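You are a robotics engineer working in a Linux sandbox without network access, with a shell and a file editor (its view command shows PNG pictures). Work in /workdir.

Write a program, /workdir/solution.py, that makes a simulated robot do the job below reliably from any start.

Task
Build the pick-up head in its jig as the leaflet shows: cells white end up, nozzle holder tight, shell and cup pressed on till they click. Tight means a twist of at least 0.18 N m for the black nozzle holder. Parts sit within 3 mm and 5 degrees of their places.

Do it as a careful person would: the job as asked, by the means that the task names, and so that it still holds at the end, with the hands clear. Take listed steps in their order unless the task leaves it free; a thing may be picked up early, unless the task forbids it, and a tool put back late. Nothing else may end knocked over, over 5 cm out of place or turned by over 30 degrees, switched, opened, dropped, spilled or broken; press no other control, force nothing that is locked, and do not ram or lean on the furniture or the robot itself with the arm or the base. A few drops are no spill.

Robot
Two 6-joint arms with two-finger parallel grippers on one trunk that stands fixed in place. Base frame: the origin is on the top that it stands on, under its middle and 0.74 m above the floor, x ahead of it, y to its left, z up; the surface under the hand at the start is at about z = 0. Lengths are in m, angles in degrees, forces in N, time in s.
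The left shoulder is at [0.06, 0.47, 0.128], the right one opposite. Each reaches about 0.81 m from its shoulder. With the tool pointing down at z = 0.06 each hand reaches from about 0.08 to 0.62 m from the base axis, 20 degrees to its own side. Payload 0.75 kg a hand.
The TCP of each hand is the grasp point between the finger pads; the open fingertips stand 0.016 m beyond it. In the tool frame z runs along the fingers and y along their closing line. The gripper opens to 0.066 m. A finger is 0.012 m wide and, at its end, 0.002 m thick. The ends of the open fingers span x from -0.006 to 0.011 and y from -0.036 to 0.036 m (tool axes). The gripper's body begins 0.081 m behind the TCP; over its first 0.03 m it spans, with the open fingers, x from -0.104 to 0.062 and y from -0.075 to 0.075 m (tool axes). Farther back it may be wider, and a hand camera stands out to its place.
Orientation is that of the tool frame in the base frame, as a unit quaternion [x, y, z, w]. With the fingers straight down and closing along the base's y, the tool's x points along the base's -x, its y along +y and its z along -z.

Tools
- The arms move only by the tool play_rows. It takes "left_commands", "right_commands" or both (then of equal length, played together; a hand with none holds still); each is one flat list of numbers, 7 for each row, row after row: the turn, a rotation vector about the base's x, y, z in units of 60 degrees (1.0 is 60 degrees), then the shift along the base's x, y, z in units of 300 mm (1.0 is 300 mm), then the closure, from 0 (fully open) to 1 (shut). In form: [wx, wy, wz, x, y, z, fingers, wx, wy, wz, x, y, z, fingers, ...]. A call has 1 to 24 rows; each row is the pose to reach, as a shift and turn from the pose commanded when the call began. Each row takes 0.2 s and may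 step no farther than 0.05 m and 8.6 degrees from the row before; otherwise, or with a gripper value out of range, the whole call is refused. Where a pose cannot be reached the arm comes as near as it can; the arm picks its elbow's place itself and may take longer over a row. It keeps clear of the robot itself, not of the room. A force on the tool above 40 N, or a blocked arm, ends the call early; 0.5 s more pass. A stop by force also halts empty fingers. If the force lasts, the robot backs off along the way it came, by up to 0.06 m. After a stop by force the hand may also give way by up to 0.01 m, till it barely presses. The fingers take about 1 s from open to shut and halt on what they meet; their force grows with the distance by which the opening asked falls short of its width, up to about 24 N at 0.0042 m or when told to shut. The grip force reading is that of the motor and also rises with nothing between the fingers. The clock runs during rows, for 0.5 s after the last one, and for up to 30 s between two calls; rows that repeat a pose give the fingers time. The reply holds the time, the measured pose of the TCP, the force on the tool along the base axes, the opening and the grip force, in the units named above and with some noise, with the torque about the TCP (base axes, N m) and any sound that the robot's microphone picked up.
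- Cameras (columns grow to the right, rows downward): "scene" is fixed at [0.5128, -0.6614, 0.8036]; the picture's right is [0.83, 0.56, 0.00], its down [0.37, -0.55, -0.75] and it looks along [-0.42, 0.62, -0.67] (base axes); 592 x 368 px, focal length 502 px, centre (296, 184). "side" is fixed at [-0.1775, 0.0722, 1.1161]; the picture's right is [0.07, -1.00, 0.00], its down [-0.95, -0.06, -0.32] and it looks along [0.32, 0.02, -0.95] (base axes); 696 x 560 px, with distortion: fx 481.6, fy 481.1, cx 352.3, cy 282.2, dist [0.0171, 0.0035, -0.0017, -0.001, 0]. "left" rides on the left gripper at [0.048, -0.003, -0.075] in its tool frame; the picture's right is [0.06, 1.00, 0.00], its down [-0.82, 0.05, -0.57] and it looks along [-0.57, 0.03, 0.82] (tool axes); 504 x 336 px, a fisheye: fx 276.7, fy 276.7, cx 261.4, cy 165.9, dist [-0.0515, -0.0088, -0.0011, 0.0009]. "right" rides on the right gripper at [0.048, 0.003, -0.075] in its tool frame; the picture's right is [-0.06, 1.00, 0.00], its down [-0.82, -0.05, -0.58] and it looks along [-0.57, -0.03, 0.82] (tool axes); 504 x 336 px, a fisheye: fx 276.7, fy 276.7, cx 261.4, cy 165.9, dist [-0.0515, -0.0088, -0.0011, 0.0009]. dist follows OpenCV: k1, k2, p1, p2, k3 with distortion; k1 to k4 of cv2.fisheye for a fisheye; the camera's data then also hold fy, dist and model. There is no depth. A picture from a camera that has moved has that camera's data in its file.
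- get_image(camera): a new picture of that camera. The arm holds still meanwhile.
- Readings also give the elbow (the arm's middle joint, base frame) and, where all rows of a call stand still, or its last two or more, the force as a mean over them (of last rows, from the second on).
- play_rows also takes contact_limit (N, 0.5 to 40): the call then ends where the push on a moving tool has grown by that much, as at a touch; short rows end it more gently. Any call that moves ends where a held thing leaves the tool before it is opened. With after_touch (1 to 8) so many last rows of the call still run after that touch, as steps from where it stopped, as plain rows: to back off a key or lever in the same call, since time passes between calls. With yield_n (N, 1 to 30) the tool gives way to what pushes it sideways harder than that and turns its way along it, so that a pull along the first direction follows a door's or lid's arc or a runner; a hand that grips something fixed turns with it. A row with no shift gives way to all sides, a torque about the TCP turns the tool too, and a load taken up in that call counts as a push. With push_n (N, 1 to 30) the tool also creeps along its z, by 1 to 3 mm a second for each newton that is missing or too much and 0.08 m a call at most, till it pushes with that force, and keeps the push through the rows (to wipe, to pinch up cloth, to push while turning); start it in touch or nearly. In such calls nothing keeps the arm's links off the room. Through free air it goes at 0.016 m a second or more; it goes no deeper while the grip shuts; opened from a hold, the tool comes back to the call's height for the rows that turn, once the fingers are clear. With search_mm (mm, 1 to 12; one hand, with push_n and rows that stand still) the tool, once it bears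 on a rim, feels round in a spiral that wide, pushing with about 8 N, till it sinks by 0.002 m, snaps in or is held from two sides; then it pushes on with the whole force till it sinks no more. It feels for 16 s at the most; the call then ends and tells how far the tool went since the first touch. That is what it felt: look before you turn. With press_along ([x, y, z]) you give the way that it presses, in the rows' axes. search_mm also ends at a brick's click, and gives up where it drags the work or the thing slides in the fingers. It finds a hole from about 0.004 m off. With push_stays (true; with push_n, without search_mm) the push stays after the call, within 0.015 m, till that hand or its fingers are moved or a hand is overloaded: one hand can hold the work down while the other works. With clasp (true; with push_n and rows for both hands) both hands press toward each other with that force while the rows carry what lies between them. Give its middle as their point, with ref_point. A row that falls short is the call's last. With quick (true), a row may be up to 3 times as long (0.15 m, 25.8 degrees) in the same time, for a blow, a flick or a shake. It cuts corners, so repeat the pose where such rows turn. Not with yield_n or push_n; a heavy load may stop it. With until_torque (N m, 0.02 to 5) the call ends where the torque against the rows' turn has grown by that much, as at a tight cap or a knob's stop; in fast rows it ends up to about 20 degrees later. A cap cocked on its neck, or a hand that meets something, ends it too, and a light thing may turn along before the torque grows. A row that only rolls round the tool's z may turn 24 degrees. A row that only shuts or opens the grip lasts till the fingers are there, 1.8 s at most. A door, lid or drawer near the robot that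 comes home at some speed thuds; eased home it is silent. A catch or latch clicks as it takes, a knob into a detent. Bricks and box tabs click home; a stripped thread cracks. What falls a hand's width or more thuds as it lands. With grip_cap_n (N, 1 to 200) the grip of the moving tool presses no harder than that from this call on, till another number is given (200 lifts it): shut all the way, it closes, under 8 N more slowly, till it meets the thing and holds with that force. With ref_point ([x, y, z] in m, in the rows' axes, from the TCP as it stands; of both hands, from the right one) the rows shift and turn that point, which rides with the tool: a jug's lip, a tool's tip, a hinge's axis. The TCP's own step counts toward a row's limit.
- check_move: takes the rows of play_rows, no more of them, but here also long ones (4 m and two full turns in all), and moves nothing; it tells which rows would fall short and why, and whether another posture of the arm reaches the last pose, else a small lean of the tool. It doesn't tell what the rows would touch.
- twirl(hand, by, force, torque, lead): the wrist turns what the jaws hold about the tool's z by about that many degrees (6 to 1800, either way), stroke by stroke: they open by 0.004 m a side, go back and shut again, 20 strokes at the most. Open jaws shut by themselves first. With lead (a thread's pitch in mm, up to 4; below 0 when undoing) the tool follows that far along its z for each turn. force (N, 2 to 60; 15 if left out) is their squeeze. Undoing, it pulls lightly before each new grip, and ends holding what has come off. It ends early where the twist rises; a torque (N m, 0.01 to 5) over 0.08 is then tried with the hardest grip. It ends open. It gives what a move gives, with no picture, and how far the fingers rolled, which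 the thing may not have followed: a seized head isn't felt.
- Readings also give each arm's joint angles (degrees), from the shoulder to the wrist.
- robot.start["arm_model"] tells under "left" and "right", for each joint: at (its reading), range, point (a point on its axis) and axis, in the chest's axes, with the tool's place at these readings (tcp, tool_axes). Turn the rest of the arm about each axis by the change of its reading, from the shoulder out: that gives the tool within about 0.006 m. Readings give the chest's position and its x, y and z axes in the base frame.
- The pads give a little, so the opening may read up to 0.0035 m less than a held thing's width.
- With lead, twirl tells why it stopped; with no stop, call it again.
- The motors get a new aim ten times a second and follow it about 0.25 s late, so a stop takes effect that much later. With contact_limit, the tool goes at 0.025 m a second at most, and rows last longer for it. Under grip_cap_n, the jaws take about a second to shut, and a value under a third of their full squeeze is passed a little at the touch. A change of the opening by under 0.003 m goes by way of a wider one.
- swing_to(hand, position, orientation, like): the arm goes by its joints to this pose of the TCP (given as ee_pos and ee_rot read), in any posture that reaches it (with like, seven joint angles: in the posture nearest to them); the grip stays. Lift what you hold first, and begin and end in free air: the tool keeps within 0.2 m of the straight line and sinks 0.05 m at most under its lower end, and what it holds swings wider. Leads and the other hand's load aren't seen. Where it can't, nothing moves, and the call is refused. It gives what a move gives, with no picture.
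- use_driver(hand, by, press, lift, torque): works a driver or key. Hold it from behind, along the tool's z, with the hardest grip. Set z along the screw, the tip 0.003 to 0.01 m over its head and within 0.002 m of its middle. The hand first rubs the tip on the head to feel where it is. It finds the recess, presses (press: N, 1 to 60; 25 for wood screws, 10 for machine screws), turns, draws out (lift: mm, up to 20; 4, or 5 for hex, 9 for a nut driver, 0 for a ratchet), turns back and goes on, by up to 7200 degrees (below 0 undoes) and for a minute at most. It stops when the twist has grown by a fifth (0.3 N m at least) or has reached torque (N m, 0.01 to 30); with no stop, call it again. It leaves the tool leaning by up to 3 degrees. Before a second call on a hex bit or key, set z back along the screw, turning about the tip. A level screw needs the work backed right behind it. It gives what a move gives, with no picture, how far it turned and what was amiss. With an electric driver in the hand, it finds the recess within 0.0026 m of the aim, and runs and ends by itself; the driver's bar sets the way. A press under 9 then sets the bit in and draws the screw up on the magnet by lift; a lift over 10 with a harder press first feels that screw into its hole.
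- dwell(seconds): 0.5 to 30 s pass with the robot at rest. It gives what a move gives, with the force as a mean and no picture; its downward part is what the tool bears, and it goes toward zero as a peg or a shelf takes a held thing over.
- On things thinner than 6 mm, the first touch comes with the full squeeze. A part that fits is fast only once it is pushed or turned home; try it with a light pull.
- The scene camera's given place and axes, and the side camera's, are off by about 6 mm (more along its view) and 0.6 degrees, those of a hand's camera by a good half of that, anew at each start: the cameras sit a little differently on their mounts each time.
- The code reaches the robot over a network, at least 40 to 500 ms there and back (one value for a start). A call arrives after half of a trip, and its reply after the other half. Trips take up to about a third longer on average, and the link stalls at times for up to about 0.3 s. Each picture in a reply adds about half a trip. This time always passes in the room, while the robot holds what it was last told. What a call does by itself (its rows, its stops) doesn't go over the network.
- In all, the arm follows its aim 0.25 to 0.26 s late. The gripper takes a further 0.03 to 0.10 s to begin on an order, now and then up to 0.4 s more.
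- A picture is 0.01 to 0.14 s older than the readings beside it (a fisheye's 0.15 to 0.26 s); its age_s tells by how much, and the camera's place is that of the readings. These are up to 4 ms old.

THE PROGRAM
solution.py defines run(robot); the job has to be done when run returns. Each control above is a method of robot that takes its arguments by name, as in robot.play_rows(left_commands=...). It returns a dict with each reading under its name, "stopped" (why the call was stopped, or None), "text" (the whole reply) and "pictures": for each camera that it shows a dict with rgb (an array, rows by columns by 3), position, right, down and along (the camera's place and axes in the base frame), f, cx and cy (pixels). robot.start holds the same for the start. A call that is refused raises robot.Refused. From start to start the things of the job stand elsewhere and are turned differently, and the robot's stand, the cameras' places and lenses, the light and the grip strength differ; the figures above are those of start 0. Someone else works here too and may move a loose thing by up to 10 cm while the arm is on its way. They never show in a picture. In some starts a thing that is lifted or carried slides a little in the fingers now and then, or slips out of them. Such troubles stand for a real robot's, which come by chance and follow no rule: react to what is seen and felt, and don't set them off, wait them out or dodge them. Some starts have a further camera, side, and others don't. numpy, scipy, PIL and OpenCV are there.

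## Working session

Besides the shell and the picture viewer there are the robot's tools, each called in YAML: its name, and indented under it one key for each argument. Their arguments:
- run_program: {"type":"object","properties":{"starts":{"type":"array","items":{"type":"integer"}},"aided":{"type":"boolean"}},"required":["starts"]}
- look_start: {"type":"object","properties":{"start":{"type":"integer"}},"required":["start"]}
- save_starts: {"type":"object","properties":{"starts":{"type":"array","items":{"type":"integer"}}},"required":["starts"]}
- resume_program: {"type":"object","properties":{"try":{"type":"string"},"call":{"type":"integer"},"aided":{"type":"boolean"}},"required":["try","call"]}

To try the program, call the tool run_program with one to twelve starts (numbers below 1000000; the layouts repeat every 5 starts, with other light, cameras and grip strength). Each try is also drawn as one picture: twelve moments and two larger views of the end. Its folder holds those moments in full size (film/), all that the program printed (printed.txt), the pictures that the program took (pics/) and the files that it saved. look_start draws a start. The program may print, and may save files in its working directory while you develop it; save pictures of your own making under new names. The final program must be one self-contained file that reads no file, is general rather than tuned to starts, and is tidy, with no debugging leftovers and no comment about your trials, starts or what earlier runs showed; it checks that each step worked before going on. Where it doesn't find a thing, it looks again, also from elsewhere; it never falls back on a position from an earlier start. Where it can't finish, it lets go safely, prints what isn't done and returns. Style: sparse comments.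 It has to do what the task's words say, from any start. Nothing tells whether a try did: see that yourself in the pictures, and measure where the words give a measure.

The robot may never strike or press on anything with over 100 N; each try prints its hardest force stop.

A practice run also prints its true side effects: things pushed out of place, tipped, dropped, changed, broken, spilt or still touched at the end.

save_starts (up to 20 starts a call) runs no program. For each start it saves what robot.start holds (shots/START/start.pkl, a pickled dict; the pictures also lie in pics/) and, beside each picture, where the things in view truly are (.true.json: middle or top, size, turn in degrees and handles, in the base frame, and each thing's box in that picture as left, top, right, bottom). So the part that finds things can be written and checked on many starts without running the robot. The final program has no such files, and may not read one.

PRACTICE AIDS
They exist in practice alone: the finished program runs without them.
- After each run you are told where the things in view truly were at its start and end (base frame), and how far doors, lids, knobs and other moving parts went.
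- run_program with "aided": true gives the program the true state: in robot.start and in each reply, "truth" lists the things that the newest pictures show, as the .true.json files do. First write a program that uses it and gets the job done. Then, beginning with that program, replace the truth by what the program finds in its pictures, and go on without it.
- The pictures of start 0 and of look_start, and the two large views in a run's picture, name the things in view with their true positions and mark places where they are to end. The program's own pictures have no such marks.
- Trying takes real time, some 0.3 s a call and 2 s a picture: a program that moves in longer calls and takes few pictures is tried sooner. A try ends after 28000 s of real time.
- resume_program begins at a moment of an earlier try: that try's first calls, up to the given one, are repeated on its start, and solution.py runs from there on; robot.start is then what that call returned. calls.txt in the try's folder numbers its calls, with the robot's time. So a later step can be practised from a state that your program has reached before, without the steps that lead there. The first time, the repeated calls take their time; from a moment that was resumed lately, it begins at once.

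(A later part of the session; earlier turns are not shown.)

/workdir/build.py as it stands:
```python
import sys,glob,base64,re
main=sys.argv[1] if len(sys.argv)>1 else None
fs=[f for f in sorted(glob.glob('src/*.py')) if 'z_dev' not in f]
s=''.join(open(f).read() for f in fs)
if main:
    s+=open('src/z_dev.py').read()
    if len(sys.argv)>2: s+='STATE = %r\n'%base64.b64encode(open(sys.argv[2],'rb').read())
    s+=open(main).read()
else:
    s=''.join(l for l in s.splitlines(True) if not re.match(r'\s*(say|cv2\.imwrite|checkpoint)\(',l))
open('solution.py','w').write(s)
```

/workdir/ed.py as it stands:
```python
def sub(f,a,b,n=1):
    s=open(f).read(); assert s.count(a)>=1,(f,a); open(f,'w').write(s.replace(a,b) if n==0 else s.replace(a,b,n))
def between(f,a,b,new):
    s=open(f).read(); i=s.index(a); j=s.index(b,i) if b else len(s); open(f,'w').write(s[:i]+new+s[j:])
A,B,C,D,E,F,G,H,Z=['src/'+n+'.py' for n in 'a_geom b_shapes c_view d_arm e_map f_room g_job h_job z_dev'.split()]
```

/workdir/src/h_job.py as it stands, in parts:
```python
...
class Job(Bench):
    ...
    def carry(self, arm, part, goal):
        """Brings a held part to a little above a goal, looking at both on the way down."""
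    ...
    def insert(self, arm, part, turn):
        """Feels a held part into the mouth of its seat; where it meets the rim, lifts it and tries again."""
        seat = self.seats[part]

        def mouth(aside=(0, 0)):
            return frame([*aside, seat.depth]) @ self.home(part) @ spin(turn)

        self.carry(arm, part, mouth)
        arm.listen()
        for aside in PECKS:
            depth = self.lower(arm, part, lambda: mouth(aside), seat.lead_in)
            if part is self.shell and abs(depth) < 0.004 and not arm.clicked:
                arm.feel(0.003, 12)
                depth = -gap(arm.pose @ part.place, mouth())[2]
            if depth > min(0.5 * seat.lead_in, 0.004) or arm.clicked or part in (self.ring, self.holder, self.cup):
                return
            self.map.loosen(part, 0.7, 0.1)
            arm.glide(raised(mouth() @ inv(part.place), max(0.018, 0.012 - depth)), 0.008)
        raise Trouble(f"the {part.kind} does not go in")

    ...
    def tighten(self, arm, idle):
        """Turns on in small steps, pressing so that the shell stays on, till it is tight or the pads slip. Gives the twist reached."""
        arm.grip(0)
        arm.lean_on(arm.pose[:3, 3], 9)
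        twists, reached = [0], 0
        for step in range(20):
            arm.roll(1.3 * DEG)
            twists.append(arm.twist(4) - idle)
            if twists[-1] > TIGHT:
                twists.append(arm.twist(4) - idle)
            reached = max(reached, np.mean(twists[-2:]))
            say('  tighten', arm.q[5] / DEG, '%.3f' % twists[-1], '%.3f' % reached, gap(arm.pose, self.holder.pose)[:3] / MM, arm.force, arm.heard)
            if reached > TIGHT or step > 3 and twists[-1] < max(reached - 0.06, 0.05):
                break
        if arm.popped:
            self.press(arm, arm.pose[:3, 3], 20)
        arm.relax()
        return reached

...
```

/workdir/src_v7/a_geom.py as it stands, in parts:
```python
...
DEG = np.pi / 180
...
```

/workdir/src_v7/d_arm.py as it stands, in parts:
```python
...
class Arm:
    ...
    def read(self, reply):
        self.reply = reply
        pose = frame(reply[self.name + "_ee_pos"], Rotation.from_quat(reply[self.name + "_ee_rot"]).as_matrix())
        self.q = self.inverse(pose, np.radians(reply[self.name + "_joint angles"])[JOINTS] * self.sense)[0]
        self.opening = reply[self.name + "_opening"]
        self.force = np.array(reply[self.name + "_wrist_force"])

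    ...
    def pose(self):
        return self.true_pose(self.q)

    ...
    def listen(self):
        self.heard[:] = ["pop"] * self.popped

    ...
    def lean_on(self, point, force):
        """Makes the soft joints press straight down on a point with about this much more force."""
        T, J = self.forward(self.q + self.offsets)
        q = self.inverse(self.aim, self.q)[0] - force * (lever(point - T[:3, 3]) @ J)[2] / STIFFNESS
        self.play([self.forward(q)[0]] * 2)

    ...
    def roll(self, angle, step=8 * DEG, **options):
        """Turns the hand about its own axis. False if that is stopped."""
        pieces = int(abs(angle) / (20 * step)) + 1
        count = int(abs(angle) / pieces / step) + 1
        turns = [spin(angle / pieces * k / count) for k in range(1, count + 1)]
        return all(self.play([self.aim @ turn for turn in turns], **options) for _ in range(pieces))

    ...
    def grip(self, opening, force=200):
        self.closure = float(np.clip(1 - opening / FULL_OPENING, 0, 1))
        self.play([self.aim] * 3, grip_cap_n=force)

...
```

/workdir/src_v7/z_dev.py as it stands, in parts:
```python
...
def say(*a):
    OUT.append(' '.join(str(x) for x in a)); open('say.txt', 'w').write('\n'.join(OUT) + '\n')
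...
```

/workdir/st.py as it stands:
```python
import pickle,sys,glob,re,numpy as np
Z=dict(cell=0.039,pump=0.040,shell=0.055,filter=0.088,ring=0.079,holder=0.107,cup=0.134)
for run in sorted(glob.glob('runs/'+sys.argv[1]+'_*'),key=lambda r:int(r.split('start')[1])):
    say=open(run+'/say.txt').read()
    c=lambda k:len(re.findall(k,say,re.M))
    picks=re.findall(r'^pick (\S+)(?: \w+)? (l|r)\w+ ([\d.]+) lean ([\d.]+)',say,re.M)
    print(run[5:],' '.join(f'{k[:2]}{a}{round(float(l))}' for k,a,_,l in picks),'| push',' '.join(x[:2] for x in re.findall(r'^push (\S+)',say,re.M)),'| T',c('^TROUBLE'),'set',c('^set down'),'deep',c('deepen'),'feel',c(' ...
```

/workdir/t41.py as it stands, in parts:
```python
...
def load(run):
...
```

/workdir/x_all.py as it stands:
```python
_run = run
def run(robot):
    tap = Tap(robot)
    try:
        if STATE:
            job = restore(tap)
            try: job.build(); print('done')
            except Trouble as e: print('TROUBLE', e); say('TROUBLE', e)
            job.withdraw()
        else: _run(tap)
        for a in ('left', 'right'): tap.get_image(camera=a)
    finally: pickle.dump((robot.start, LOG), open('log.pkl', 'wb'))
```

```bash
cd /workdir && cat > t52.py <<'E'
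import sys,glob,re
for pat in sys.argv[1:]:
  for run in sorted(glob.glob('runs/'+pat+'_*'),key=lambda r:int(r.split('start')[1])):
    s=open(run+'/say.txt').read()
    if 'insert nozzle' not in s: continue
    seg=s[s.index('insert nozzle'):]; seg=seg[:seg.index(' result')+70]
    st=[l for l in seg.split('\n') if l.startswith('  step')]
    g=re.findall(r' held (\S+) (\S+) \[',s[s.index('pick nozzle'):])[0][1]
    f=lambda l:re.sub(r'\s+',' ',l[7:].replace('None |','')).replace('[ ','[')
    res=re.findall(r'result \[(.*?)\]',seg)
    print(run[5:].replace('_start',' '),'grip',g,'|',' '.join(f(l).split(']')[0].split()[-1] for l in st[-4:-1]),'|',f(st[-1]),'| z',res[0].split()[2] if res else None,'| pops',s.count('heard: pop'))
E
python3 t52.py 049 052 053 058
```

```text
049 100 grip 33.1 | 0.75 0.25 -3.35 | [0.32 0.63 -3.55] [0.1 1.9 5.8]  | z 4.92 | pops 0
049 101 grip 33.1 | -1.07 -1.97 -2.27 | [0.01 -0.35 -3.27] [-0.5 -3.2 9.9] heard: pop | z 3.75 | pops 1
049 102 grip 23.1 | 4.35 2.96 2.56 | [-0.09 -0.79 0.96] [1. -0.9 6.1]  | z None | pops 1
049 103 grip 23.1 | 1.69 -0.61 -1.11 | [0.02 -0.78 -3.31] [2.1 8. 5.3]  | z 3.39 | pops 0
049 104 grip 33.1 | -0.74 -2.12 -3.05 | [0.05 0.56 -3.25] [-0.4 0.7 6.4]  | z 3.92 | pops 0
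049 105 grip 26.0 | 0.45 0.25 -3.05 | [0.15 0.06 -3.15] [0.4 3.2 5.6]  | z 5.17 | pops 0
049 106 grip 33.3 | 1.5 1.01 0.39 | [-0.15 -0.85 -0.21] [-0.2 -1.7 8.3]  | z 5.39 | pops 0
049 107 grip 33.0 | 3.92 2.26 1.57 | [0.12 -0.33 0.26] [0.9 -3.9 9.2]  | z 2.9 | pops 0
049 108 grip 29.1 | -0.61 -3.31 -3.41 | [0.28 -0.63 -3.51] [0.7 2.1 6.8]  | z 4.82 | pops 0
049 109 grip 33.2 | 3.86 2.76 1.76 | [-0.2 0.46 0.56] [-0.4 0. 5.7]  | z 2.98 | pops 0
052 110 grip 33.1 | -2.14 -3.33 -3.63 | [0.06 0.05 -3.63] [0.1 3.2 6.8]  | z 6.14 | pops 0
052 111 grip 33.0 | -0.29 -0.58 -0.97 | [-0.06 -0.14 -3.17] [1.3 3.5 6.6]  | z 4.53 | pops 0
052 112 grip 28.6 | 0.62 -0.14 -2.64 | [-0.5 0.51 -2.94] [-0.7 -2.3 4.1]  | z 4.07 | pops 0
052 113 grip 32.7 | -3.3 -3.69 -3.69 | [-0.18 0.34 -3.69] [0.2 1.2 5.4]  | z 5.25 | pops 0
052 114 grip 33.5 | 0.67 -0.95 -2.55 | [0.1 -0.49 -2.75] [-0.5 -1.5 7.2]  | z 5.77 | pops 0
052 115 grip 32.6 | 1.97 1.17 0.67 | [-0.12 0.53 -0.63] [0.8 3.8 5. ]  | z 4.89 | pops 0
052 116 grip 30.3 | 0.22 -0.99 -2.19 | [0.15 -0.12 -3.49] [0.6 -2.2 6.3] heard: pop | z 4.51 | pops 1
052 117 grip 20.4 | 0.04 -1.52 -2.56 | [-0.5 0.37 -2.52] [-1.2 3.4 7.6]  | z 6.23 | pops 0
052 118 grip 21.0 | -0.66 -1.56 -2.46 | [-0.03 -0.1 -3.66] [0.1 3.8 6. ]  | z 3.98 | pops 0
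052 119 grip 32.9 | 3.52 3.1 1.22 | [0.12 0.63 0.6 ] [0.3 -0.3 5. ]  | z 4.07 | pops 0
053 118 grip 20.5 | -1.19 -1.69 -1.88 | [0.49 -0.05 -3.16] [0.8 1.3 4.9]  | z 4.41 | pops 0
053 120 grip 23.0 | 0.13 -2.87 -2.97 | [0.25 0.05 -2.97] [0.1 -2.8 4.4]  | z 4.57 | pops 0
053 121 grip 26.1 | 2.18 1.89 0.79 | [0.13 -0.53 0.3 ] [-0.3 -0.4 7.8]  | z 2.77 | pops 0
053 123 grip 29.3 | -0.07 -2.17 -2.37 | [0.06 -0.04 -2.47] [0.8 1.9 6.5]  | z 4.28 | pops 0
053 124 grip 33.1 | -1.37 -1.81 -2.69 | [-0.25 0.46 -3.21] [-0.7 1.4 9.7] heard: pop | z 4.03 | pops 1
053 125 grip 31.9 | -2.91 -3.01 -2.91 | [0.08 0.11 -3.01] [1.2 8.3 4.8]  | z 4.44 | pops 0
053 126 grip 19.7 | -0.94 -2.05 -3.35 | [0.17 -0.28 -3.45] [-0.1 1.1 5.6]  | z 4.5 | pops 0
053 127 grip 32.9 | -0.35 -0.55 -2.11 | [-0.3 -0.63 -2.19] [-1.1 1.3 5.9]  | z 4.81 | pops 0
053 128 grip 33.0 | -0.93 -1.32 -2.12 | [-0.03 0.26 -3.22] [-0.6 2. 5.3]  | z 5.4 | pops 0
053 129 grip 33.0 | 0.14 -0.36 -2.44 | [0.51 -0.5 -2.56] [-0.3 -1. 5.3]  | z 5.94 | pops 0
058 140 grip 23.9 | -0.17 -2.47 -2.97 | [-0.09 0.63 -2.97] [0.5 -1.6 4.5]  | z 6.11 | pops 0
058 142 grip 33.1 | 0.81 -1.08 -1.78 | [0.29 -0.62 -3.28] [0.6 -1.5 8.5] heard: pop | z 5.2 | pops 1
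058 143 grip 33.2 | 1.28 1.1 | [0.46 1.19 0.81] [-0.6 -0.5 2.7]  | z 4.59 | pops 0
058 144 grip 33.6 | -0.06 -0.98 -1.7 | [0.48 0.86 -2.99] [-1.2 -0.2 6. ] heard: pop | z 3.89 | pops 1
058 145 grip 32.6 | -0.29 -2.88 -3.28 | [-0.21 0.21 -3.79] [-0.2 6.3 8.9] heard: pop | z 5.55 | pops 1
058 148 grip 32.9 | 4.41 | [-0.08 -0.28 -3.1 ] [-0.7 7.2 6.5]  | z 4.12 | pops 0
058 149 grip 32.9 | -0.5 -0.8 -2.5 | [0.43 -0.27 -2.6 ] [-0.5 -0.8 6.8]  | z 5.81 | pops 0
058 153 grip 32.9 | -0.94 -1.54 -2.55 | [0.89 0.27 -3.54] [-0.6 1.3 6.8]  | z 6.29 | pops 0
```

```bash
cd /workdir && cat > t53.py <<'E'
import sys,glob,re,pickle,numpy as np
for pat in sys.argv[1:]:
  for run in sorted(glob.glob('runs/'+pat+'_*'),key=lambda r:int(r.split('start')[1])):
    start,log=pickle.load(open(run+'/log.pkl','rb'))
    s=open(run+'/say.txt').read(); cp={m[0]:int(m[1]) for m in re.findall(r'== checkpoint (\S+) call (\d+)',s)}
    ev=[]
    for i,(n,k,o) in enumerate(log):
        h=[l[7:] for l in o['text'].splitlines() if l.startswith('heard')]
        if h:
            stage=[c for c,v in cp.items() if v<=i][-1]
            side='left' if 'left_commands' in k else 'right'
            rows=np.reshape(k.get(side+'_commands',[0]*7),(-1,7))
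            ev.append(f"{stage}+{i-cp[stage]}:{h[0]}"+(f"(cap {k.get('grip_cap_n')} turn {np.linalg.norm(rows[-1,:3])*60:.0f} dz {rows[-1,5]*300:.1f} F {o[side+'_wrist_force']})" if 'pop' in h[0] else ''))
    if any('pop' in e or 'thud' in e or 'crack' in e for e in ev) or '-a' in sys.argv: print(run[5:],cp.get('screw',0)-cp.get('6',0),ev)
E
python3 t53.py 049 052 053 058
```

```text
049_start101 43 ['3+34:snap', '6+36:pop(cap None turn 0 dz -1.3 F [-0.5, -3.2, 9.9])', 'screw+297:snap', '7+37:snap']
049_start102 52 ['3+34:snap', '6+44:pop(cap None turn 0 dz -1.5 F [-0.6, -4.5, 19.7])', 'screw+228:snap', '7+43:snap']
052_start116 44 ['3+43:snap', '6+37:pop(cap None turn 0 dz -1.3 F [0.6, -2.2, 6.3])', 'screw+250:snap', '7+34:snap']
053_start118 44 ['3+36:snap', '6+38:pop(cap None turn 1 dz 5.6 F [-0.7, 3.9, 3.6])', 'screw+160:snap', '7+40:snap']
053_start124 45 ['3+37:snap', '6+38:pop(cap None turn 0 dz -1.3 F [-0.7, 1.4, 9.7])', 'screw+214:snap', '7+44:snap']
053_start125 43 ['3+35:snap', 'screw+103:pop(cap None turn 1 dz 0.0 F [-0.7, 1.4, 6.0])', 'screw+180:snap', '7+39:snap']
053_start126 40 ['3+40:snap', 'screw+355:pop(cap None turn 1 dz 0.0 F [-0.5, 0.0, 2.0])', 'screw+356:snap', 'screw+428:pop(cap None turn 1 dz 0.0 F [-0.5, 1.1, 2.6])', 'screw+429:snap', '7+41:snap']
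058_start142 41 ['3+35:snap', '6+34:pop(cap None turn 0 dz -1.3 F [0.6, -1.5, 8.5])', 'screw+174:snap', '7+41:snap']
058_start144 42 ['3+33:snap', '6+35:pop(cap None turn 0 dz -1.3 F [-1.2, -0.2, 6.0])', 'screw+302:snap', '7+54:snap']
058_start145 49 ['3+39:snap', '6+42:pop(cap None turn 0 dz -1.3 F [-0.2, 6.3, 8.9])', 'screw+164:snap', '7+44:snap']
```

```bash
cd /workdir && for s in 125 126; do echo == $s; grep -n "strokes\| roll\|tighten" runs/053_start$s/say.txt | sed 's/None |//; s/  */ /g; s/\(\.[0-9][0-9]\)[0-9]\{4,\}/\1/g' | cut -c1-130 > tmp/x.txt; n=$(grep -n -m1 "pop" tmp/x.txt | cut -d: -f1); sed -n "$((n-7)),$((n+3))p" tmp/x.txt; done; grep "tighten" runs/053_start126/say.txt | sed 's/None |//; s/  */ /g; s/\(\.[0-9][0-9]\)[0-9]\{4,\}/\1/g' | cut -c1-100 | tail -16
```

```text
== 125
398: roll -87.88 [ 0.47 -0.29 21.84] [ 0.6 -0.4 0.9] 0.02 0.0317 
414: roll 47.01 [-0.02 0.07 21.55] [ 1. -3. 1.8] 0.07 0.0317 
415: roll 1.99 [-0.27 0.42 21.78] [ 0.2 -0.7 -0.5] 0.05 0.0317 
416: roll -42.86 [-0.45 -0.48 21.73] [-0.1 -1.3 2.7] 0.04 0.0317 
417: roll -87.79 [-0.44 -0.08 21.44] [1.1 1.2 2.6] 0.01 0.0317 
432: roll 47.33 [-0.39 -0.27 20.83] [ 0.7 -2.1 3.7] 0.05 0.0317 
433: roll 2.48 [-0.61 0.24 21.21] [-1. 1.3 0.4] 0.07 0.0317 
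434: tighten 0.61 0.043 0.021 [-0.32 0.15 20.89] [-0.3 2.1 6.9] ['pop']
435: tighten -0.48 0.031 0.037 [-0.32 0.24 20.79] [-0.1 0.3 7.4] ['pop']
436: tighten -1.78 0.047 0.039 [-0.21 0.25 20.89] [-0.1 1.1 5.3] ['pop']
437: tighten -3.04 0.048 0.047 [-0.21 0.34 20.89] [-0.5 0.8 5.5] ['pop']
== 126
540: tighten 78.56 0.019 0.010 [-1.82 0.44 18.49] [ 0.6 -2.8 9.2] []
541: tighten 77.88 0.098 0.059 [-1.71 0.54 18.59] [-0.8 1.5 3. ] []
542: tighten 76.83 0.144 0.121 [-1.51 0.55 18.58] [-0.3 1.7 5.3] []
543: tighten 75.49 0.167 0.156 [-1.31 0.23 18.5 ] [-0.3 0.3 6.9] []
544: tighten 73.97 0.118 0.156 [-1.11 0.35 18.29] [ 0.2 -2.5 8.6] []
545: tighten 73.02 0.157 0.156 [-1.01 0.55 18.29] [ 0.4 -2. 6.6] []
546: tighten 71.49 0.147 0.156 [-0.81 0.65 18.29] [-1. -2.1 3.3] []
547: tighten 69.55 0.069 0.156 [-0.8 0.65 18.49] [0.3 0.3 2.6] ['pop', 'snap']
561: tighten 78.75 0.049 0.025 [-0.85 0.34 19.83] [ 0.8 -0.7 5.8] ['pop', 'snap']
562: tighten 77.62 0.093 0.071 [-1.05 0.63 19.73] [ 0.1 -2.1 6.4] ['pop', 'snap']
563: tighten 76.19 0.081 0.087 [-1.45 0.84 19.62] [-0.9 -1.7 7.1] ['pop', 'snap']
 tighten 73.02 0.157 0.156 [-1.01 0.55 18.29] [ 0.4 -2. 6.6] []
 tighten 71.49 0.147 0.156 [-0.81 0.65 18.29] [-1. -2.1 3.3] []
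 tighten 69.55 0.069 0.156 [-0.8 0.65 18.49] [0.3 0.3 2.6] ['pop', 'snap']
 tighten 78.75 0.049 0.025 [-0.85 0.34 19.83] [ 0.8 -0.7 5.8] ['pop', 'snap']
 tighten 77.62 0.093 0.071 [-1.05 0.63 19.73] [ 0.1 -2.1 6.4] ['pop', 'snap']
 tighten 76.19 0.081 0.087 [-1.45 0.84 19.62] [-0.9 -1.7 7.1] ['pop', 'snap']
 tighten 74.97 0.099 0.090 [-1.65 0.94 19.62] [-0.1 0.8 4.5] ['pop', 'snap']
 tighten 73.78 0.105 0.102 [-1.45 0.94 19.62] [ 0. -1.3 5.6] ['pop', 'snap']
 tighten 72.48 0.115 0.110 [-1.14 0.84 19.62] [-0.5 -1. 6.1] ['pop', 'snap']
 tighten 71.53 0.139 0.127 [-1.04 0.85 19.52] [-0.9 0. 5.4] ['pop', 'snap']
 tighten 70.13 0.148 0.143 [-0.84 0.75 19.52] [-0.4 0.7 3.8] ['pop', 'snap']
 tighten 68.92 0.167 0.158 [-0.54 0.65 19.42] [-0.8 1.4 5. ] ['pop', 'snap']
 tighten 67.80 0.190 0.179 [-0.43 0.56 19.3 ] [0.3 2.4 4.2] ['pop', 'snap']
 tighten 66.63 0.218 0.204 [-0.43 0.45 19.31] [-1. 1.4 4.3] ['pop', 'snap', 'pop', 'snap']
 tighten 65.58 0.205 0.211 [-0.33 0.56 19.2 ] [-0.8 -2.6 7. ] ['pop', 'snap', 'pop', 'snap']
 tighten 64.16 0.245 0.257 [-0.34 0.55 19.11] [-1.1 0.8 6.1] ['pop', 'snap', 'pop', 'snap']
```

```bash
cd /workdir && cat > e.py <<'E'
from ed import *
sub(H,'''        self.carry(arm, part, mouth)
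        arm.listen()
''','''        self.carry(arm, part, mouth)
        if part is self.holder:
            # A hard grip would lever the shell off its catches as the thread takes.
            arm.grip(0, 8)
        arm.listen()
''')
sub(H,'''        for step in range(20):
            arm.roll(1.3 * DEG)
''','''        for step in range(20):
            if arm.force[2] < 5:
                arm.lean_on(arm.pose[:3, 3], 2)
            arm.roll(1.3 * DEG)
''')
E
python3 e.py && python3 build.py x_all.py && python3 -c "import solution"
```

```text
(no output)
```

run_program:
  starts: [101,116,124,125,126,142,144,145]

```text
start 101: the program ran to its end; ended at 1186 s after 816 calls; force stops 0; side effects: none; picture: runs/059_start101/film.png
truly, at the start (base frame, m): purple cell middle [0.064, 0.304, 0.029], turned 87.0 degrees; purple cell middle [0.061, 0.259, 0.029], turned 87.0 degrees; small air pump middle [0.058, 0.214, 0.03], turned 87.0 degrees; yellow filter middle [0.056, 0.169, 0.016], turned 87.0 degrees; green seal ring middle [0.131, -0.076, 0.015], turned 74.0 degrees; white shell middle [0.243, 0.225, 0.035], turned -88.0 degrees; black nozzle holder middle [0.039, -0.076, 0.026], turned 95.0 degrees; red suction cup middle [0.109, -0.152, 0.009], turned 117.0 degrees; leaflet middle [0.389, -0.58, 0.133], turned -90.0 degrees; white sample box right lid wing middle [0.151, -0.549, 0.002], turned to 0.0 degrees (shut 90.0, open 0.0); white sample box right back ear middle [0.162, -0.65, 0.002], turned to 0.0 degrees (shut 90.0, open 0.0); parts block middle [0.06, 0.236, 0.007], turned -93.0 degrees; white sample box lid middle [0.05, -0.552, 0.002], turned to -0.0 degrees (shut 90.0, open 0.0); leaflet middle [0.313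, -0.055, 0.133], turned -100.0 degrees; white sample box back wall middle [0.05, -0.649, 0.002], turned to -0.0 degrees (shut 90.0, open 0.0)
truly, at the end (base frame, m): purple cell middle [0.1, 0.03, 0.039], turned 90.0 degrees; purple cell middle [0.1, 0.049, 0.039], turned 90.0 degrees; small air pump middle [0.08, 0.04, 0.04], turned 146.0 degrees; yellow filter middle [0.09, 0.039, 0.088], turned 103.0 degrees; green seal ring middle [0.091, 0.04, 0.079], turned 83.0 degrees; white shell middle [0.09, 0.04, 0.055], turned -90.0 degrees; black nozzle holder middle [0.09, 0.04, 0.107], turned 95.0 degrees; red suction cup middle [0.09, 0.04, 0.134], turned 123.0 degrees; leaflet middle [0.389, -0.58, 0.133], turned -90.0 degrees; white sample box right lid wing middle [0.151, -0.549, 0.002], turned to 0.0 degrees (shut 90.0, open 0.0); parts block middle [0.06, 0.235, 0.007], turned -93.0 degrees; leaflet middle [0.313, -0.055, 0.133], turned -100.0 degrees; white sample box lid middle [0.05, -0.552, 0.002], turned to -0.0 degrees (shut 90.0, open 0.0); white sample box right back ear middle [0.162, -0.65, 0.002], turned to 0.0 degrees (shut 90.0, open 0.0); seal rest middle [0.137, -0.077, 0.008], turned -107.0 degrees; white sample box back wall middle [0.05, -0.649, 0.002], turned to -0.0 degrees (shut 90.0, open 0.0)
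truly, parts that move: white sample box right lid wing turns from 90 (shut) to 0 (open) degrees: 0 at the start, 0 to 0 on the way, 0 at the end; white sample box right back ear turns from 90 (shut) to 0 (open) degrees: 0 at the start, 0 to 0 on the way, 0 at the end; white sample box lid turns from 90 (shut) to 0 (open) degrees: -0 at the start, -0 to -0 on the way, -0 at the end; white sample box back wall turns from 90 (shut) to 0 (open) degrees: -0 at the start, -0 to -0 on the way, -0 at the end; white sample box right side turns from 90 (shut) to 0 (open) degrees: -0 at the start, -0 to -0 on the way, -0 at the end; white sample box left lid wing turns from 90 (shut) to 0 (open) degrees: 0 at the start, 0 to 0 on the way, 0 at the end
The pick-up head is built.

start 116: the program ran to its end; ended at 999 s after 728 calls; force stops 0; side effects: none; picture: runs/059_start116/film.png
truly, at the start (base frame, m): purple cell middle [0.064, 0.304, 0.029], turned 87.0 degrees; purple cell middle [0.061, 0.259, 0.029], turned 87.0 degrees; small air pump middle [0.058, 0.214, 0.03], turned 87.0 degrees; yellow filter middle [0.056, 0.169, 0.016], turned 87.0 degrees; green seal ring middle [0.131, -0.076, 0.015], turned 74.0 degrees; white shell middle [0.243, 0.225, 0.035], turned -88.0 degrees; black nozzle holder middle [0.039, -0.076, 0.026], turned 95.0 degrees; red suction cup middle [0.109, -0.152, 0.009], turned 117.0 degrees; leaflet middle [0.313, -0.055, 0.133], turned -100.0 degrees; seal rest middle [0.131, -0.076, 0.008], turned -106.0 degrees; grey end plate middle [0.09, 0.04, 0.018], turned -90.0 degrees; parts block middle [0.06, 0.236, 0.007], turned -93.0 degrees
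truly, at the end (base frame, m): purple cell middle [0.099, 0.03, 0.039], turned 100.0 degrees; purple cell middle [0.1, 0.049, 0.039], turned 89.0 degrees; small air pump middle [0.081, 0.04, 0.04], turned 147.0 degrees; yellow filter middle [0.09, 0.04, 0.088], turned 90.0 degrees; green seal ring middle [0.09, 0.039, 0.079], turned 84.0 degrees; white shell middle [0.09, 0.04, 0.055], turned -91.0 degrees; black nozzle holder middle [0.09, 0.04, 0.107], turned 96.0 degrees; red suction cup middle [0.09, 0.04, 0.134], turned 128.0 degrees; leaflet middle [0.389, -0.58, 0.133], turned -90.0 degrees; white sample box right lid wing middle [0.151, -0.549, 0.002], turned to 0.0 degrees (shut 90.0, open 0.0); parts block middle [0.06, 0.234, 0.007], turned -93.0 degrees; leaflet middle [0.313, -0.055, 0.133], turned -100.0 degrees; white sample box lid middle [0.05, -0.552, 0.002], turned to -0.0 degrees (shut 90.0, open 0.0); white sample box right back ear middle [0.162, -0.65, 0.002], turned to 0.0 degrees (shut 90.0, open 0.0); seal rest middle [0.137, -0.077, 0.008], turned -106.0 degrees; white sample box back wall middle [0.05, -0.649, 0.002], turned to -0.0 degrees (shut 90.0, open 0.0)
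truly, parts that move: white sample box right lid wing turns from 90 (shut) to 0 (open) degrees: 0 at the start, 0 to 0 on the way, 0 at the end; white sample box lid turns from 90 (shut) to 0 (open) degrees: -0 at the start, -0 to -0 on the way, -0 at the end; white sample box right back ear turns from 90 (shut) to 0 (open) degrees: 0 at the start, 0 to 0 on the way, 0 at the end; white sample box back wall turns from 90 (shut) to 0 (open) degrees: -0 at the start, -0 to -0 on the way, -0 at the end; white sample box left lid wing turns from 90 (shut) to 0 (open) degrees: 0 at the start, 0 to 0 on the way, 0 at the end
The pick-up head is built.

start 124: the program ran to its end; ended at 1303 s after 860 calls; force stops 0; side effects: none; picture: runs/059_start124/film.png
truly, at the start (base frame, m): purple cell middle [0.104, -0.301, 0.029], turned -119.0 degrees; purple cell middle [0.126, -0.261, 0.029], turned -119.0 degrees; small air pump middle [0.148, -0.222, 0.03], turned -119.0 degrees; yellow filter middle [0.17, -0.183, 0.016], turned -119.0 degrees; green seal ring middle [0.055, 0.095, 0.015], turned -58.0 degrees; white shell middle [0.018, -0.308, 0.035], turned 97.0 degrees; black nozzle holder middle [0.098, -0.034, 0.026], turned -129.0 degrees; red suction cup middle [-0.036, 0.131, 0.009], turned -98.0 degrees; seal rest middle [0.055, 0.095, 0.008], turned 122.0 degrees; parts block middle [0.137, -0.242, 0.007], turned 61.0 degrees; grey end plate middle [0.01, -0.14, 0.018], turned 90.0 degrees
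truly, at the end (base frame, m): purple cell middle [0.0, -0.13, 0.039], turned 55.0 degrees; purple cell middle [0.0, -0.149, 0.039], turned -69.0 degrees; small air pump middle [0.019, -0.14, 0.04], turned -61.0 degrees; yellow filter middle [0.01, -0.14, 0.088], turned -113.0 degrees; green seal ring middle [0.01, -0.14, 0.079], turned -53.0 degrees; white shell middle [0.01, -0.14, 0.055], turned 90.0 degrees; black nozzle holder middle [0.01, -0.14, 0.107], turned -105.0 degrees; red suction cup middle [0.01, -0.14, 0.134], turned -141.0 degrees; white sample box left lid wing middle [0.152, 0.449, 0.002], turned to 0.0 degrees (shut 90.0, open 0.0); parts block middle [0.138, -0.24, 0.007], turned 61.0 degrees; white sample box left back ear middle [0.162, 0.55, 0.002], turned to 0.0 degrees (shut 90.0, open 0.0); white sample box lid flap middle [0.05, 0.36, 0.002], turned to 0.0 degrees (shut 90.0, open 0.0); white sample box lid middle [0.05, 0.452, 0.002], turned to -0.0 degrees (shut 90.0, open 0.0); white sample box back wall middle [0.05, 0.549, 0.002], turned to -0.0 degrees (shut 90.0, open 0.0); white sample box left side middle [0.162, 0.652, 0.002], turned to 0.0 degrees (shut 90.0, open 0.0); grey end plate middle [0.01, -0.14, 0.018], turned 90.0 degrees
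truly, parts that move: white sample box lid flap turns from 90 (shut) to 0 (open) degrees: 0 at the start, 0 to 0 on the way, 0 at the end; white sample box left lid wing turns from 90 (shut) to 0 (open) degrees: 0 at the start, 0 to 0 on the way, 0 at the end; white sample box lid turns from 90 (shut) to 0 (open) degrees: -0 at the start, -0 to -0 on the way, -0 at the end; white sample box left back ear turns from 90 (shut) to 0 (open) degrees: 0 at the start, 0 to 0 on the way, 0 at the end; white sample box back wall turns from 90 (shut) to 0 (open) degrees: -0 at the start, -0 to -0 on the way, -0 at the end; white sample box right lid wing turns from 90 (shut) to 0 (open) degrees: 0 at the start, 0 to 0 on the way, 0 at the end; white sample box left side turns from 90 (shut) to 0 (open) degrees: 0 at the start, 0 to 0 on the way, 0 at the end
The pick-up head is built.

start 125: the program ran to its end; ended at 974 s after 692 calls; force stops 0; side effects: none; picture: runs/059_start125/film.png
truly, at the start (base frame, m): purple cell middle [0.015, 0.256, 0.029], turned 103.0 degrees; purple cell middle [0.026, 0.212, 0.029], turned 103.0 degrees; small air pump middle [0.036, 0.168, 0.03], turned 103.0 degrees; yellow filter middle [0.046, 0.124, 0.016], turned 103.0 degrees; green seal ring middle [0.171, -0.023, 0.015], turned 82.0 degrees; white shell middle [0.164, 0.212, 0.035], turned -95.0 degrees; black nozzle holder middle [0.117, -0.131, 0.026], turned 128.0 degrees; red suction cup middle [0.211, -0.146, 0.009], turned 115.0 degrees; leaflet middle [0.439, -0.53, 0.133], turned -90.0 degrees; white sample box right lid wing middle [0.201, -0.499, 0.002], turned to 0.0 degrees (shut 90.0, open 0.0); white sample box right back ear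 middle [0.212, -0.6, 0.002], turned to 0.0 degrees (shut 90.0, open 0.0); white sample box right side middle [0.212, -0.702, 0.002], turned to -0.0 degrees (shut 90.0, open 0.0); white sample box lid middle [0.1, -0.502, 0.002], turned to -0.0 degrees (shut 90.0, open 0.0); white sample box lid flap middle [0.1, -0.41, 0.002], turned to 0.0 degrees (shut 90.0, open 0.0); white sample box back wall middle [0.1, -0.599, 0.002], turned to -0.0 degrees (shut 90.0, open 0.0); grey end plate middle [0.14, 0.09, 0.018], turned -90.0 degrees
truly, at the end (base frame, m): purple cell middle [0.15, 0.08, 0.039], turned 125.0 degrees; purple cell middle [0.15, 0.099, 0.039], turned 121.0 degrees; small air pump middle [0.13, 0.09, 0.04], turned -133.0 degrees; yellow filter middle [0.14, 0.09, 0.088], turned 116.0 degrees; green seal ring middle [0.14, 0.09, 0.079], turned 77.0 degrees; white shell middle [0.14, 0.09, 0.055], turned -90.0 degrees; black nozzle holder middle [0.14, 0.09, 0.107], turned 119.0 degrees; red suction cup middle [0.14, 0.09, 0.134], turned 131.0 degrees; leaflet middle [0.439, -0.53, 0.133], turned -90.0 degrees; white sample box right lid wing middle [0.201, -0.499, 0.002], turned to 0.0 degrees (shut 90.0, open 0.0); white sample box lid flap middle [0.1, -0.41, 0.002], turned to 0.0 degrees (shut 90.0, open 0.0); white sample box lid middle [0.1, -0.502, 0.002], turned to -0.0 degrees (shut 90.0, open 0.0); white sample box right back ear middle [0.212, -0.6, 0.002], turned to 0.0 degrees (shut 90.0, open 0.0); white sample box back wall middle [0.1, -0.599, 0.002], turned to -0.0 degrees (shut 90.0, open 0.0); leaflet middle [0.425, -0.046, 0.133], turned -83.0 degrees; parts block middle [0.03, 0.191, 0.007], turned -77.0 degrees
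truly, parts that move: white sample box right lid wing turns from 90 (shut) to 0 (open) degrees: 0 at the start, 0 to 0 on the way, 0 at the end; white sample box right back ear turns from 90 (shut) to 0 (open) degrees: 0 at the start, 0 to 0 on the way, 0 at the end; white sample box right side turns from 90 (shut) to 0 (open) degrees: -0 at the start, -0 to -0 on the way, -0 at the end; white sample box lid turns from 90 (shut) to 0 (open) degrees: -0 at the start, -0 to -0 on the way, -0 at the end; white sample box lid flap turns from 90 (shut) to 0 (open) degrees: 0 at the start, 0 to 0 on the way, 0 at the end; white sample box back wall turns from 90 (shut) to 0 (open) degrees: -0 at the start, -0 to -0 on the way, -0 at the end
The pick-up head is built.

start 126: the program ran to its end; ended at 1414 s after 842 calls; force stops 0; side effects: none; picture: runs/059_start126/film.png
truly, at the start (base frame, m): purple cell middle [0.064, 0.304, 0.029], turned 87.0 degrees; purple cell middle [0.061, 0.259, 0.029], turned 87.0 degrees; small air pump middle [0.058, 0.214, 0.03], turned 87.0 degrees; yellow filter middle [0.056, 0.169, 0.016], turned 87.0 degrees; green seal ring middle [0.131, -0.076, 0.015], turned 74.0 degrees; white shell middle [0.242, 0.225, 0.035], turned -88.0 degrees; black nozzle holder middle [0.039, -0.076, 0.026], turned 95.0 degrees; red suction cup middle [0.109, -0.152, 0.009], turned 117.0 degrees; leaflet middle [0.313, -0.054, 0.133], turned -100.0 degrees; seal rest middle [0.131, -0.076, 0.008], turned -106.0 degrees; grey end plate middle [0.09, 0.04, 0.018], turned -90.0 degrees; parts block middle [0.06, 0.236, 0.007], turned -93.0 degrees
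truly, at the end (base frame, m): purple cell middle [0.1, 0.03, 0.039], turned 101.0 degrees; purple cell middle [0.1, 0.049, 0.039], turned 77.0 degrees; small air pump middle [0.08, 0.04, 0.04], turned 146.0 degrees; yellow filter middle [0.09, 0.041, 0.088], turned 93.0 degrees; green seal ring middle [0.09, 0.039, 0.079], turned 72.0 degrees; white shell middle [0.09, 0.04, 0.055], turned -90.0 degrees; black nozzle holder middle [0.09, 0.04, 0.107], turned 90.0 degrees; red suction cup middle [0.09, 0.04, 0.134], turned 116.0 degrees; leaflet middle [0.389, -0.58, 0.133], turned -90.0 degrees; white sample box right lid wing middle [0.152, -0.549, 0.002], turned to 0.0 degrees (shut 90.0, open 0.0); parts block middle [0.059, 0.233, 0.007], turned -93.0 degrees; leaflet middle [0.313, -0.054, 0.133], turned -100.0 degrees; white sample box lid middle [0.05, -0.552, 0.002], turned to -0.0 degrees (shut 90.0, open 0.0); white sample box right back ear middle [0.162, -0.65, 0.002], turned to 0.0 degrees (shut 90.0, open 0.0); seal rest middle [0.136, -0.076, 0.008], turned -106.0 degrees
truly, parts that move: white sample box right lid wing turns from 90 (shut) to 0 (open) degrees: 0 at the start, 0 to 0 on the way, 0 at the end; white sample box lid turns from 90 (shut) to 0 (open) degrees: -0 at the start, -0 to -0 on the way, -0 at the end; white sample box right back ear turns from 90 (shut) to 0 (open) degrees: 0 at the start, 0 to 0 on the way, 0 at the end; white sample box back wall turns from 90 (shut) to 0 (open) degrees: -0 at the start, -0 to -0 on the way, -0 at the end; white sample box left lid wing turns from 90 (shut) to 0 (open) degrees: 0 at the start, 0 to 0 on the way, 0 at the end
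The pick-up head is built.

start 142: the program ran to its end; ended at 1138 s after 749 calls; force stops 0; side effects: none; picture: runs/059_start142/film.png
truly, at the start (base frame, m): purple cell middle [0.003, 0.338, 0.029], turned 93.0 degrees; purple cell middle [0.005, 0.293, 0.029], turned 93.0 degrees; small air pump middle [0.007, 0.248, 0.03], turned 93.0 degrees; yellow filter middle [0.009, 0.203, 0.016], turned 93.0 degrees; green seal ring middle [0.033, -0.097, 0.015], turned 63.0 degrees; white shell middle [0.104, 0.336, 0.035], turned -98.0 degrees; black nozzle holder middle [0.173, 0.001, 0.026], turned 103.0 degrees; red suction cup middle [0.131, -0.231, 0.009], turned 115.0 degrees; leaflet middle [0.439, -0.53, 0.133], turned -90.0 degrees; white sample box right lid wing middle [0.201, -0.499, 0.002], turned to 0.0 degrees (shut 90.0, open 0.0); white sample box right back ear middle [0.212, -0.6, 0.002], turned to 0.0 degrees (shut 90.0, open 0.0); white sample box right side middle [0.212, -0.702, 0.002], turned to -0.0 degrees (shut 90.0, open 0.0); white sample box lid middle [0.1, -0.502, 0.002], turned to -0.0 degrees (shut 90.0, open 0.0); leaflet middle [0.369, 0.106, 0.133], turned -92.0 degrees; white sample box back wall middle [0.1, -0.599, 0.002], turned to -0.0 degrees (shut 90.0, open 0.0); white sample box middle [0.1, -0.702, 0.002], turned 0.0 degrees
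truly, at the end (base frame, m): purple cell middle [0.15, 0.08, 0.039], turned 148.0 degrees; purple cell middle [0.15, 0.099, 0.039], turned 122.0 degrees; small air pump middle [0.131, 0.09, 0.04], turned 179.0 degrees; yellow filter middle [0.14, 0.09, 0.088], turned 113.0 degrees; green seal ring middle [0.141, 0.09, 0.079], turned -27.0 degrees; white shell middle [0.14, 0.09, 0.055], turned -90.0 degrees; black nozzle holder middle [0.14, 0.09, 0.107], turned 94.0 degrees; red suction cup middle [0.14, 0.09, 0.134], turned 94.0 degrees; leaflet middle [0.439, -0.53, 0.133], turned -90.0 degrees; white sample box right lid wing middle [0.201, -0.499, 0.002], turned to 0.0 degrees (shut 90.0, open 0.0); white sample box lid flap middle [0.1, -0.41, 0.002], turned to 0.0 degrees (shut 90.0, open 0.0); leaflet middle [0.369, 0.106, 0.133], turned -92.0 degrees; white sample box lid middle [0.1, -0.502, 0.002], turned to -0.0 degrees (shut 90.0, open 0.0); white sample box right back ear middle [0.212, -0.6, 0.002], turned to 0.0 degrees (shut 90.0, open 0.0); parts block middle [0.006, 0.269, 0.007], turned -87.0 degrees; white sample box back wall middle [0.1, -0.599, 0.002], turned to -0.0 degrees (shut 90.0, open 0.0)
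truly, parts that move: white sample box right lid wing turns from 90 (shut) to 0 (open) degrees: 0 at the start, 0 to 0 on the way, 0 at the end; white sample box right back ear turns from 90 (shut) to 0 (open) degrees: 0 at the start, 0 to 0 on the way, 0 at the end; white sample box right side turns from 90 (shut) to 0 (open) degrees: -0 at the start, -0 to -0 on the way, -0 at the end; white sample box lid turns from 90 (shut) to 0 (open) degrees: -0 at the start, -0 to -0 on the way, -0 at the end; white sample box back wall turns from 90 (shut) to 0 (open) degrees: -0 at the start, -0 to -0 on the way, -0 at the end; white sample box lid flap turns from 90 (shut) to 0 (open) degrees: 0 at the start, 0 to 0 on the way, 0 at the end
The pick-up head is built.

start 144: the program ran to its end; ended at 1363 s after 868 calls; force stops 0; side effects: none; picture: runs/059_start144/film.png
truly, at the start (base frame, m): purple cell middle [0.104, -0.301, 0.029], turned -119.0 degrees; purple cell middle [0.126, -0.261, 0.029], turned -119.0 degrees; small air pump middle [0.148, -0.222, 0.03], turned -119.0 degrees; yellow filter middle [0.17, -0.183, 0.016], turned -119.0 degrees; green seal ring middle [0.055, 0.095, 0.015], turned -58.0 degrees; white shell middle [0.018, -0.308, 0.035], turned 97.0 degrees; black nozzle holder middle [0.098, -0.034, 0.026], turned -129.0 degrees; red suction cup middle [-0.036, 0.131, 0.009], turned -98.0 degrees; white sample box left lid wing middle [0.152, 0.449, 0.002], turned to 0.0 degrees (shut 90.0, open 0.0); white sample box left back ear middle [0.162, 0.55, 0.002], turned to 0.0 degrees (shut 90.0, open 0.0); white sample box left side middle [0.162, 0.652, 0.002], turned to 0.0 degrees (shut 90.0, open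 0.0); parts block middle [0.137, -0.242, 0.007], turned 61.0 degrees; white sample box lid middle [0.05, 0.452, 0.002], turned to -0.0 degrees (shut 90.0, open 0.0); white sample box lid flap middle [0.05, 0.36, 0.002], turned to 0.0 degrees (shut 90.0, open 0.0); white sample box left front ear middle [0.162, 0.754, 0.002], turned to -0.0 degrees (shut 90.0, open 0.0)
truly, at the end (base frame, m): purple cell middle [0.001, -0.13, 0.039], turned 56.0 degrees; purple cell middle [0.0, -0.149, 0.039], turned -70.0 degrees; small air pump middle [0.019, -0.14, 0.04], turned -82.0 degrees; yellow filter middle [0.01, -0.14, 0.088], turned -98.0 degrees; green seal ring middle [0.01, -0.139, 0.079], turned -50.0 degrees; white shell middle [0.01, -0.14, 0.055], turned 90.0 degrees; black nozzle holder middle [0.01, -0.14, 0.107], turned -100.0 degrees; red suction cup middle [0.01, -0.14, 0.134], turned -51.0 degrees; white sample box left lid wing middle [0.152, 0.449, 0.002], turned to 0.0 degrees (shut 90.0, open 0.0); parts block middle [0.137, -0.241, 0.007], turned 60.0 degrees; white sample box left back ear middle [0.162, 0.55, 0.002], turned to 0.0 degrees (shut 90.0, open 0.0); white sample box lid flap middle [0.05, 0.36, 0.002], turned to 0.0 degrees (shut 90.0, open 0.0); white sample box lid middle [0.05, 0.452, 0.002], turned to -0.0 degrees (shut 90.0, open 0.0); white sample box back wall middle [0.05, 0.549, 0.002], turned to -0.0 degrees (shut 90.0, open 0.0); white sample box left side middle [0.162, 0.652, 0.002], turned to 0.0 degrees (shut 90.0, open 0.0); white sample box right lid wing middle [-0.051, 0.449, 0.002], turned to 0.0 degrees (shut 90.0, open 0.0)
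truly, parts that move: white sample box left lid wing turns from 90 (shut) to 0 (open) degrees: 0 at the start, 0 to 0 on the way, 0 at the end; white sample box left back ear turns from 90 (shut) to 0 (open) degrees: 0 at the start, 0 to 0 on the way, 0 at the end; white sample box left side turns from 90 (shut) to 0 (open) degrees: 0 at the start, 0 to 0 on the way, 0 at the end; white sample box lid turns from 90 (shut) to 0 (open) degrees: -0 at the start, -0 to -0 on the way, -0 at the end; white sample box lid flap turns from 90 (shut) to 0 (open) degrees: 0 at the start, 0 to 0 on the way, 0 at the end; white sample box left front ear turns from 90 (shut) to 0 (open) degrees: -0 at the start, -0 to -0 on the way, -0 at the end; white sample box right lid wing turns from 90 (shut) to 0 (open) degrees: 0 at the start, 0 to 0 on the way, 0 at the end; white sample box back wall turns from 90 (shut) to 0 (open) degrees: -0 at the start, -0 to -0 on the way, -0 at the end
The pick-up head is built.

start 145: the program ran to its end; ended at 1110 s after 684 calls; force stops 0; side effects: none; picture: runs/059_start145/film.png
truly, at the start (base frame, m): purple cell middle [0.015, 0.256, 0.029], turned 103.0 degrees; purple cell middle [0.026, 0.212, 0.029], turned 103.0 degrees; small air pump middle [0.036, 0.168, 0.03], turned 103.0 degrees; yellow filter middle [0.046, 0.124, 0.016], turned 103.0 degrees; green seal ring middle [0.171, -0.023, 0.015], turned 82.0 degrees; white shell middle [0.164, 0.212, 0.035], turned -95.0 degrees; black nozzle holder middle [0.117, -0.131, 0.026], turned 128.0 degrees; red suction cup middle [0.211, -0.146, 0.009], turned 115.0 degrees; leaflet middle [0.439, -0.53, 0.133], turned -90.0 degrees; white sample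 box right lid wing middle [0.201, -0.499, 0.002], turned to 0.0 degrees (shut 90.0, open 0.0); white sample box right back ear middle [0.212, -0.6, 0.002], turned to 0.0 degrees (shut 90.0, open 0.0); white sample box right side middle [0.212, -0.702, 0.002], turned to -0.0 degrees (shut 90.0, open 0.0); white sample box lid middle [0.1, -0.502, 0.002], turned to -0.0 degrees (shut 90.0, open 0.0); white sample box lid flap middle [0.1, -0.41, 0.002], turned to 0.0 degrees (shut 90.0, open 0.0); white sample box back wall middle [0.1, -0.599, 0.002], turned to -0.0 degrees (shut 90.0, open 0.0); white sample box middle [0.1, -0.702, 0.002], turned 0.0 degrees
truly, at the end (base frame, m): purple cell middle [0.15, 0.08, 0.039], turned 126.0 degrees; purple cell middle [0.15, 0.099, 0.039], turned 123.0 degrees; small air pump middle [0.131, 0.09, 0.04], turned 180.0 degrees; yellow filter middle [0.14, 0.089, 0.088], turned 121.0 degrees; green seal ring middle [0.14, 0.089, 0.079], turned 79.0 degrees; white shell middle [0.14, 0.09, 0.055], turned -90.0 degrees; black nozzle holder middle [0.14, 0.09, 0.107], turned 120.0 degrees; red suction cup middle [0.14, 0.09, 0.134], turned 130.0 degrees; leaflet middle [0.439, -0.53, 0.133], turned -90.0 degrees; white sample box right lid wing middle [0.201, -0.499, 0.002], turned to 0.0 degrees (shut 90.0, open 0.0); white sample box lid flap middle [0.1, -0.41, 0.002], turned to 0.0 degrees (shut 90.0, open 0.0); white sample box lid middle [0.1, -0.502, 0.002], turned to -0.0 degrees (shut 90.0, open 0.0); white sample box right back ear middle [0.212, -0.6, 0.002], turned to 0.0 degrees (shut 90.0, open 0.0); white sample box back wall middle [0.1, -0.599, 0.002], turned to -0.0 degrees (shut 90.0, open 0.0); parts block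 middle [0.031, 0.191, 0.007], turned -77.0 degrees; leaflet middle [0.425, -0.046, 0.133], turned -83.0 degrees
truly, parts that move: white sample box right lid wing turns from 90 (shut) to 0 (open) degrees: 0 at the start, 0 to 0 on the way, 0 at the end; white sample box right back ear turns from 90 (shut) to 0 (open) degrees: 0 at the start, 0 to 0 on the way, 0 at the end; white sample box right side turns from 90 (shut) to 0 (open) degrees: -0 at the start, -0 to -0 on the way, -0 at the end; white sample box lid turns from 90 (shut) to 0 (open) degrees: -0 at the start, -0 to -0 on the way, -0 at the end; white sample box lid flap turns from 90 (shut) to 0 (open) degrees: 0 at the start, 0 to 0 on the way, 0 at the end; white sample box back wall turns from 90 (shut) to 0 (open) degrees: -0 at the start, -0 to -0 on the way, -0 at the end
The pick-up head is built.
```

```bash
cd /workdir; python3 st.py 059; python3 t52.py 059; python3 t53.py 059; python3 t50.py 059; for s in 101 116 124 125 126 142 144 145; do grep tighten runs/059_start$s/say.txt | tail -1 | sed 's/  */ /g; s/\(\.[0-9][0-9]\)[0-9]\{4,\}/\1/g' | cut -c1-100; done
```

```text
059_start101 cel6 cel20 pul0 shl0 fil0 ser0 nol6 cur0 | push cu | T 0 set 0 deep 0 feel 1 enter 6 pop 0 ring ['18.51']
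059_start116 cel6 cel20 pul0 shl0 fil0 ser0 nol6 cur0 | push pu cu | T 0 set 0 deep 0 feel 0 enter 7 pop 0 ring ['18.']
059_start124 cer0 cer0 pur0 shr6 fir0 ser0 nor0 cur28 cul20 | push se cu | T 0 set 0 deep 0 feel 1 enter 8 pop 0 ring ['18.4']
059_start125 cel0 cel12 pul0 shl0 fil0 sel0 nor12 cur12 | push se cu | T 0 set 0 deep 0 feel 0 enter 7 pop 0 ring ['17.03']
059_start126 cel6 cel20 pul0 shl0 fil0 ser0 nol6 cur0 cur0 | push se cu | T 0 set 0 deep 0 feel 0 enter 8 pop 0 ring ['16.37']
059_start142 cel0 cel36 pul0 shl28 fil0 ser0 nol0 cur12 | push se cu | T 0 set 0 deep 0 feel 0 enter 6 pop 0 ring ['16.6']
059_start144 cer0 cer0 pur0 shr6 fir0 ser0 nor0 cul28 | push se cu | T 0 set 0 deep 0 feel 0 enter 6 pop 0 ring ['17.9']
059_start145 cel0 cel12 pul0 shl0 fil0 sel0 nor12 cur12 | push cu | T 0 set 0 deep 0 feel 0 enter 6 pop 0 ring ['17.51']
059 101 grip 32.9 | 0.38 -0.93 -2.54 | [-0.22 -0.41 -2.74] [-0.6 1.3 5.5]  | z 4.84 | pops 0
059 116 grip 29.9 | 0.85 -0.26 -2.06 | [0.04 -0.44 -2.56] [-1.5 -0.7 6.6]  | z 6.12 | pops 0
059 124 grip 32.8 | -1.24 -1.44 -2.64 | [-0.3 0.1 -2.96] [-0.3 -0.4 7.1]  | z 3.03 | pops 0
059 125 grip 32.2 | -1.11 -1.41 -3.61 | [0.26 0.78 -3.51] [0.5 3.7 7.8]  | z 5.8 | pops 0
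059 126 grip 19.4 | 0.12 -1.39 -2.99 | [-0.43 0.48 -3.19] [0.8 -1.5 6.2]  | z 5.85 | pops 0
059 142 grip 33.2 | -1.78 -2.77 -2.97 | [-0.36 -0.62 -3.08] [-0.6 0.8 10.5]  | z 3.12 | pops 0
059 144 grip 33.0 | -1.38 -1.88 -2.92 | [-0.42 0.32 -3.14] [-0.8 0.5 11.8]  | z 3.9 | pops 0
059 145 grip 33.1 | -2.5 -3.4 -3.5 | [-0.12 1.26 -3.7 ] [0.5 6.6 7.5]  | z 5.47 | pops 0
059_start101 cell1 cell1 pump1 shel1 filt1 seal1 nozz1 cup1
059_start116 cell1 cell2 pump1 shel1 filt1 seal1 nozz1 cup1
059_start124 cell1 cell1 pump1 shel1 filt1 seal1 nozz1 cup1
059_start125 cell1 cell1 pump1 shel1 filt1 seal1 nozz1 cup1
059_start126 cell1 cell1 pump1 shel1 filt1 seal1 nozz1 cup1
059_start142 cell1 cell1 pump1 shel1 filt2 seal1 nozz1 cup1
059_start144 cell1 cell1 pump2 shel1 filt1 seal1 nozz1 cup1
059_start145 cell1 cell1 pump1 shel1 filt1 seal1 nozz1 cup1
 tighten 73.43 0.228 0.255 [-1.44 0.58 18.6 ] [ 0.2 -3.3 9.8] []
 tighten 65.43 0.216 0.240 [-0.4 -0.18 21.33] [0.3 0.7 7.3] []
 tighten -37.68 0.224 0.243 [-1.45 -1.21 20.97] [-1. 0.9 7.9] []
 tighten 81.01 0.214 0.242 [ 0.48 -0.13 23.55] [-0.4 -0.5 9.4] []
 tighten 67.33 0.233 0.253 [ 0.57 0.19 20.74] [ 0. -2.2 6.6] []
 tighten 67.34 0.227 0.256 [-0.53 0.56 22.46] [0.2 0.8 8.1] []
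 tighten -42.97 0.220 0.235 [-0.48 0.26 22.23] [ 0.7 -0.9 10.5] []
 tighten 30.30 0.226 0.247 [-0.12 0.95 24.42] [0.1 0.7 8.2] []
```

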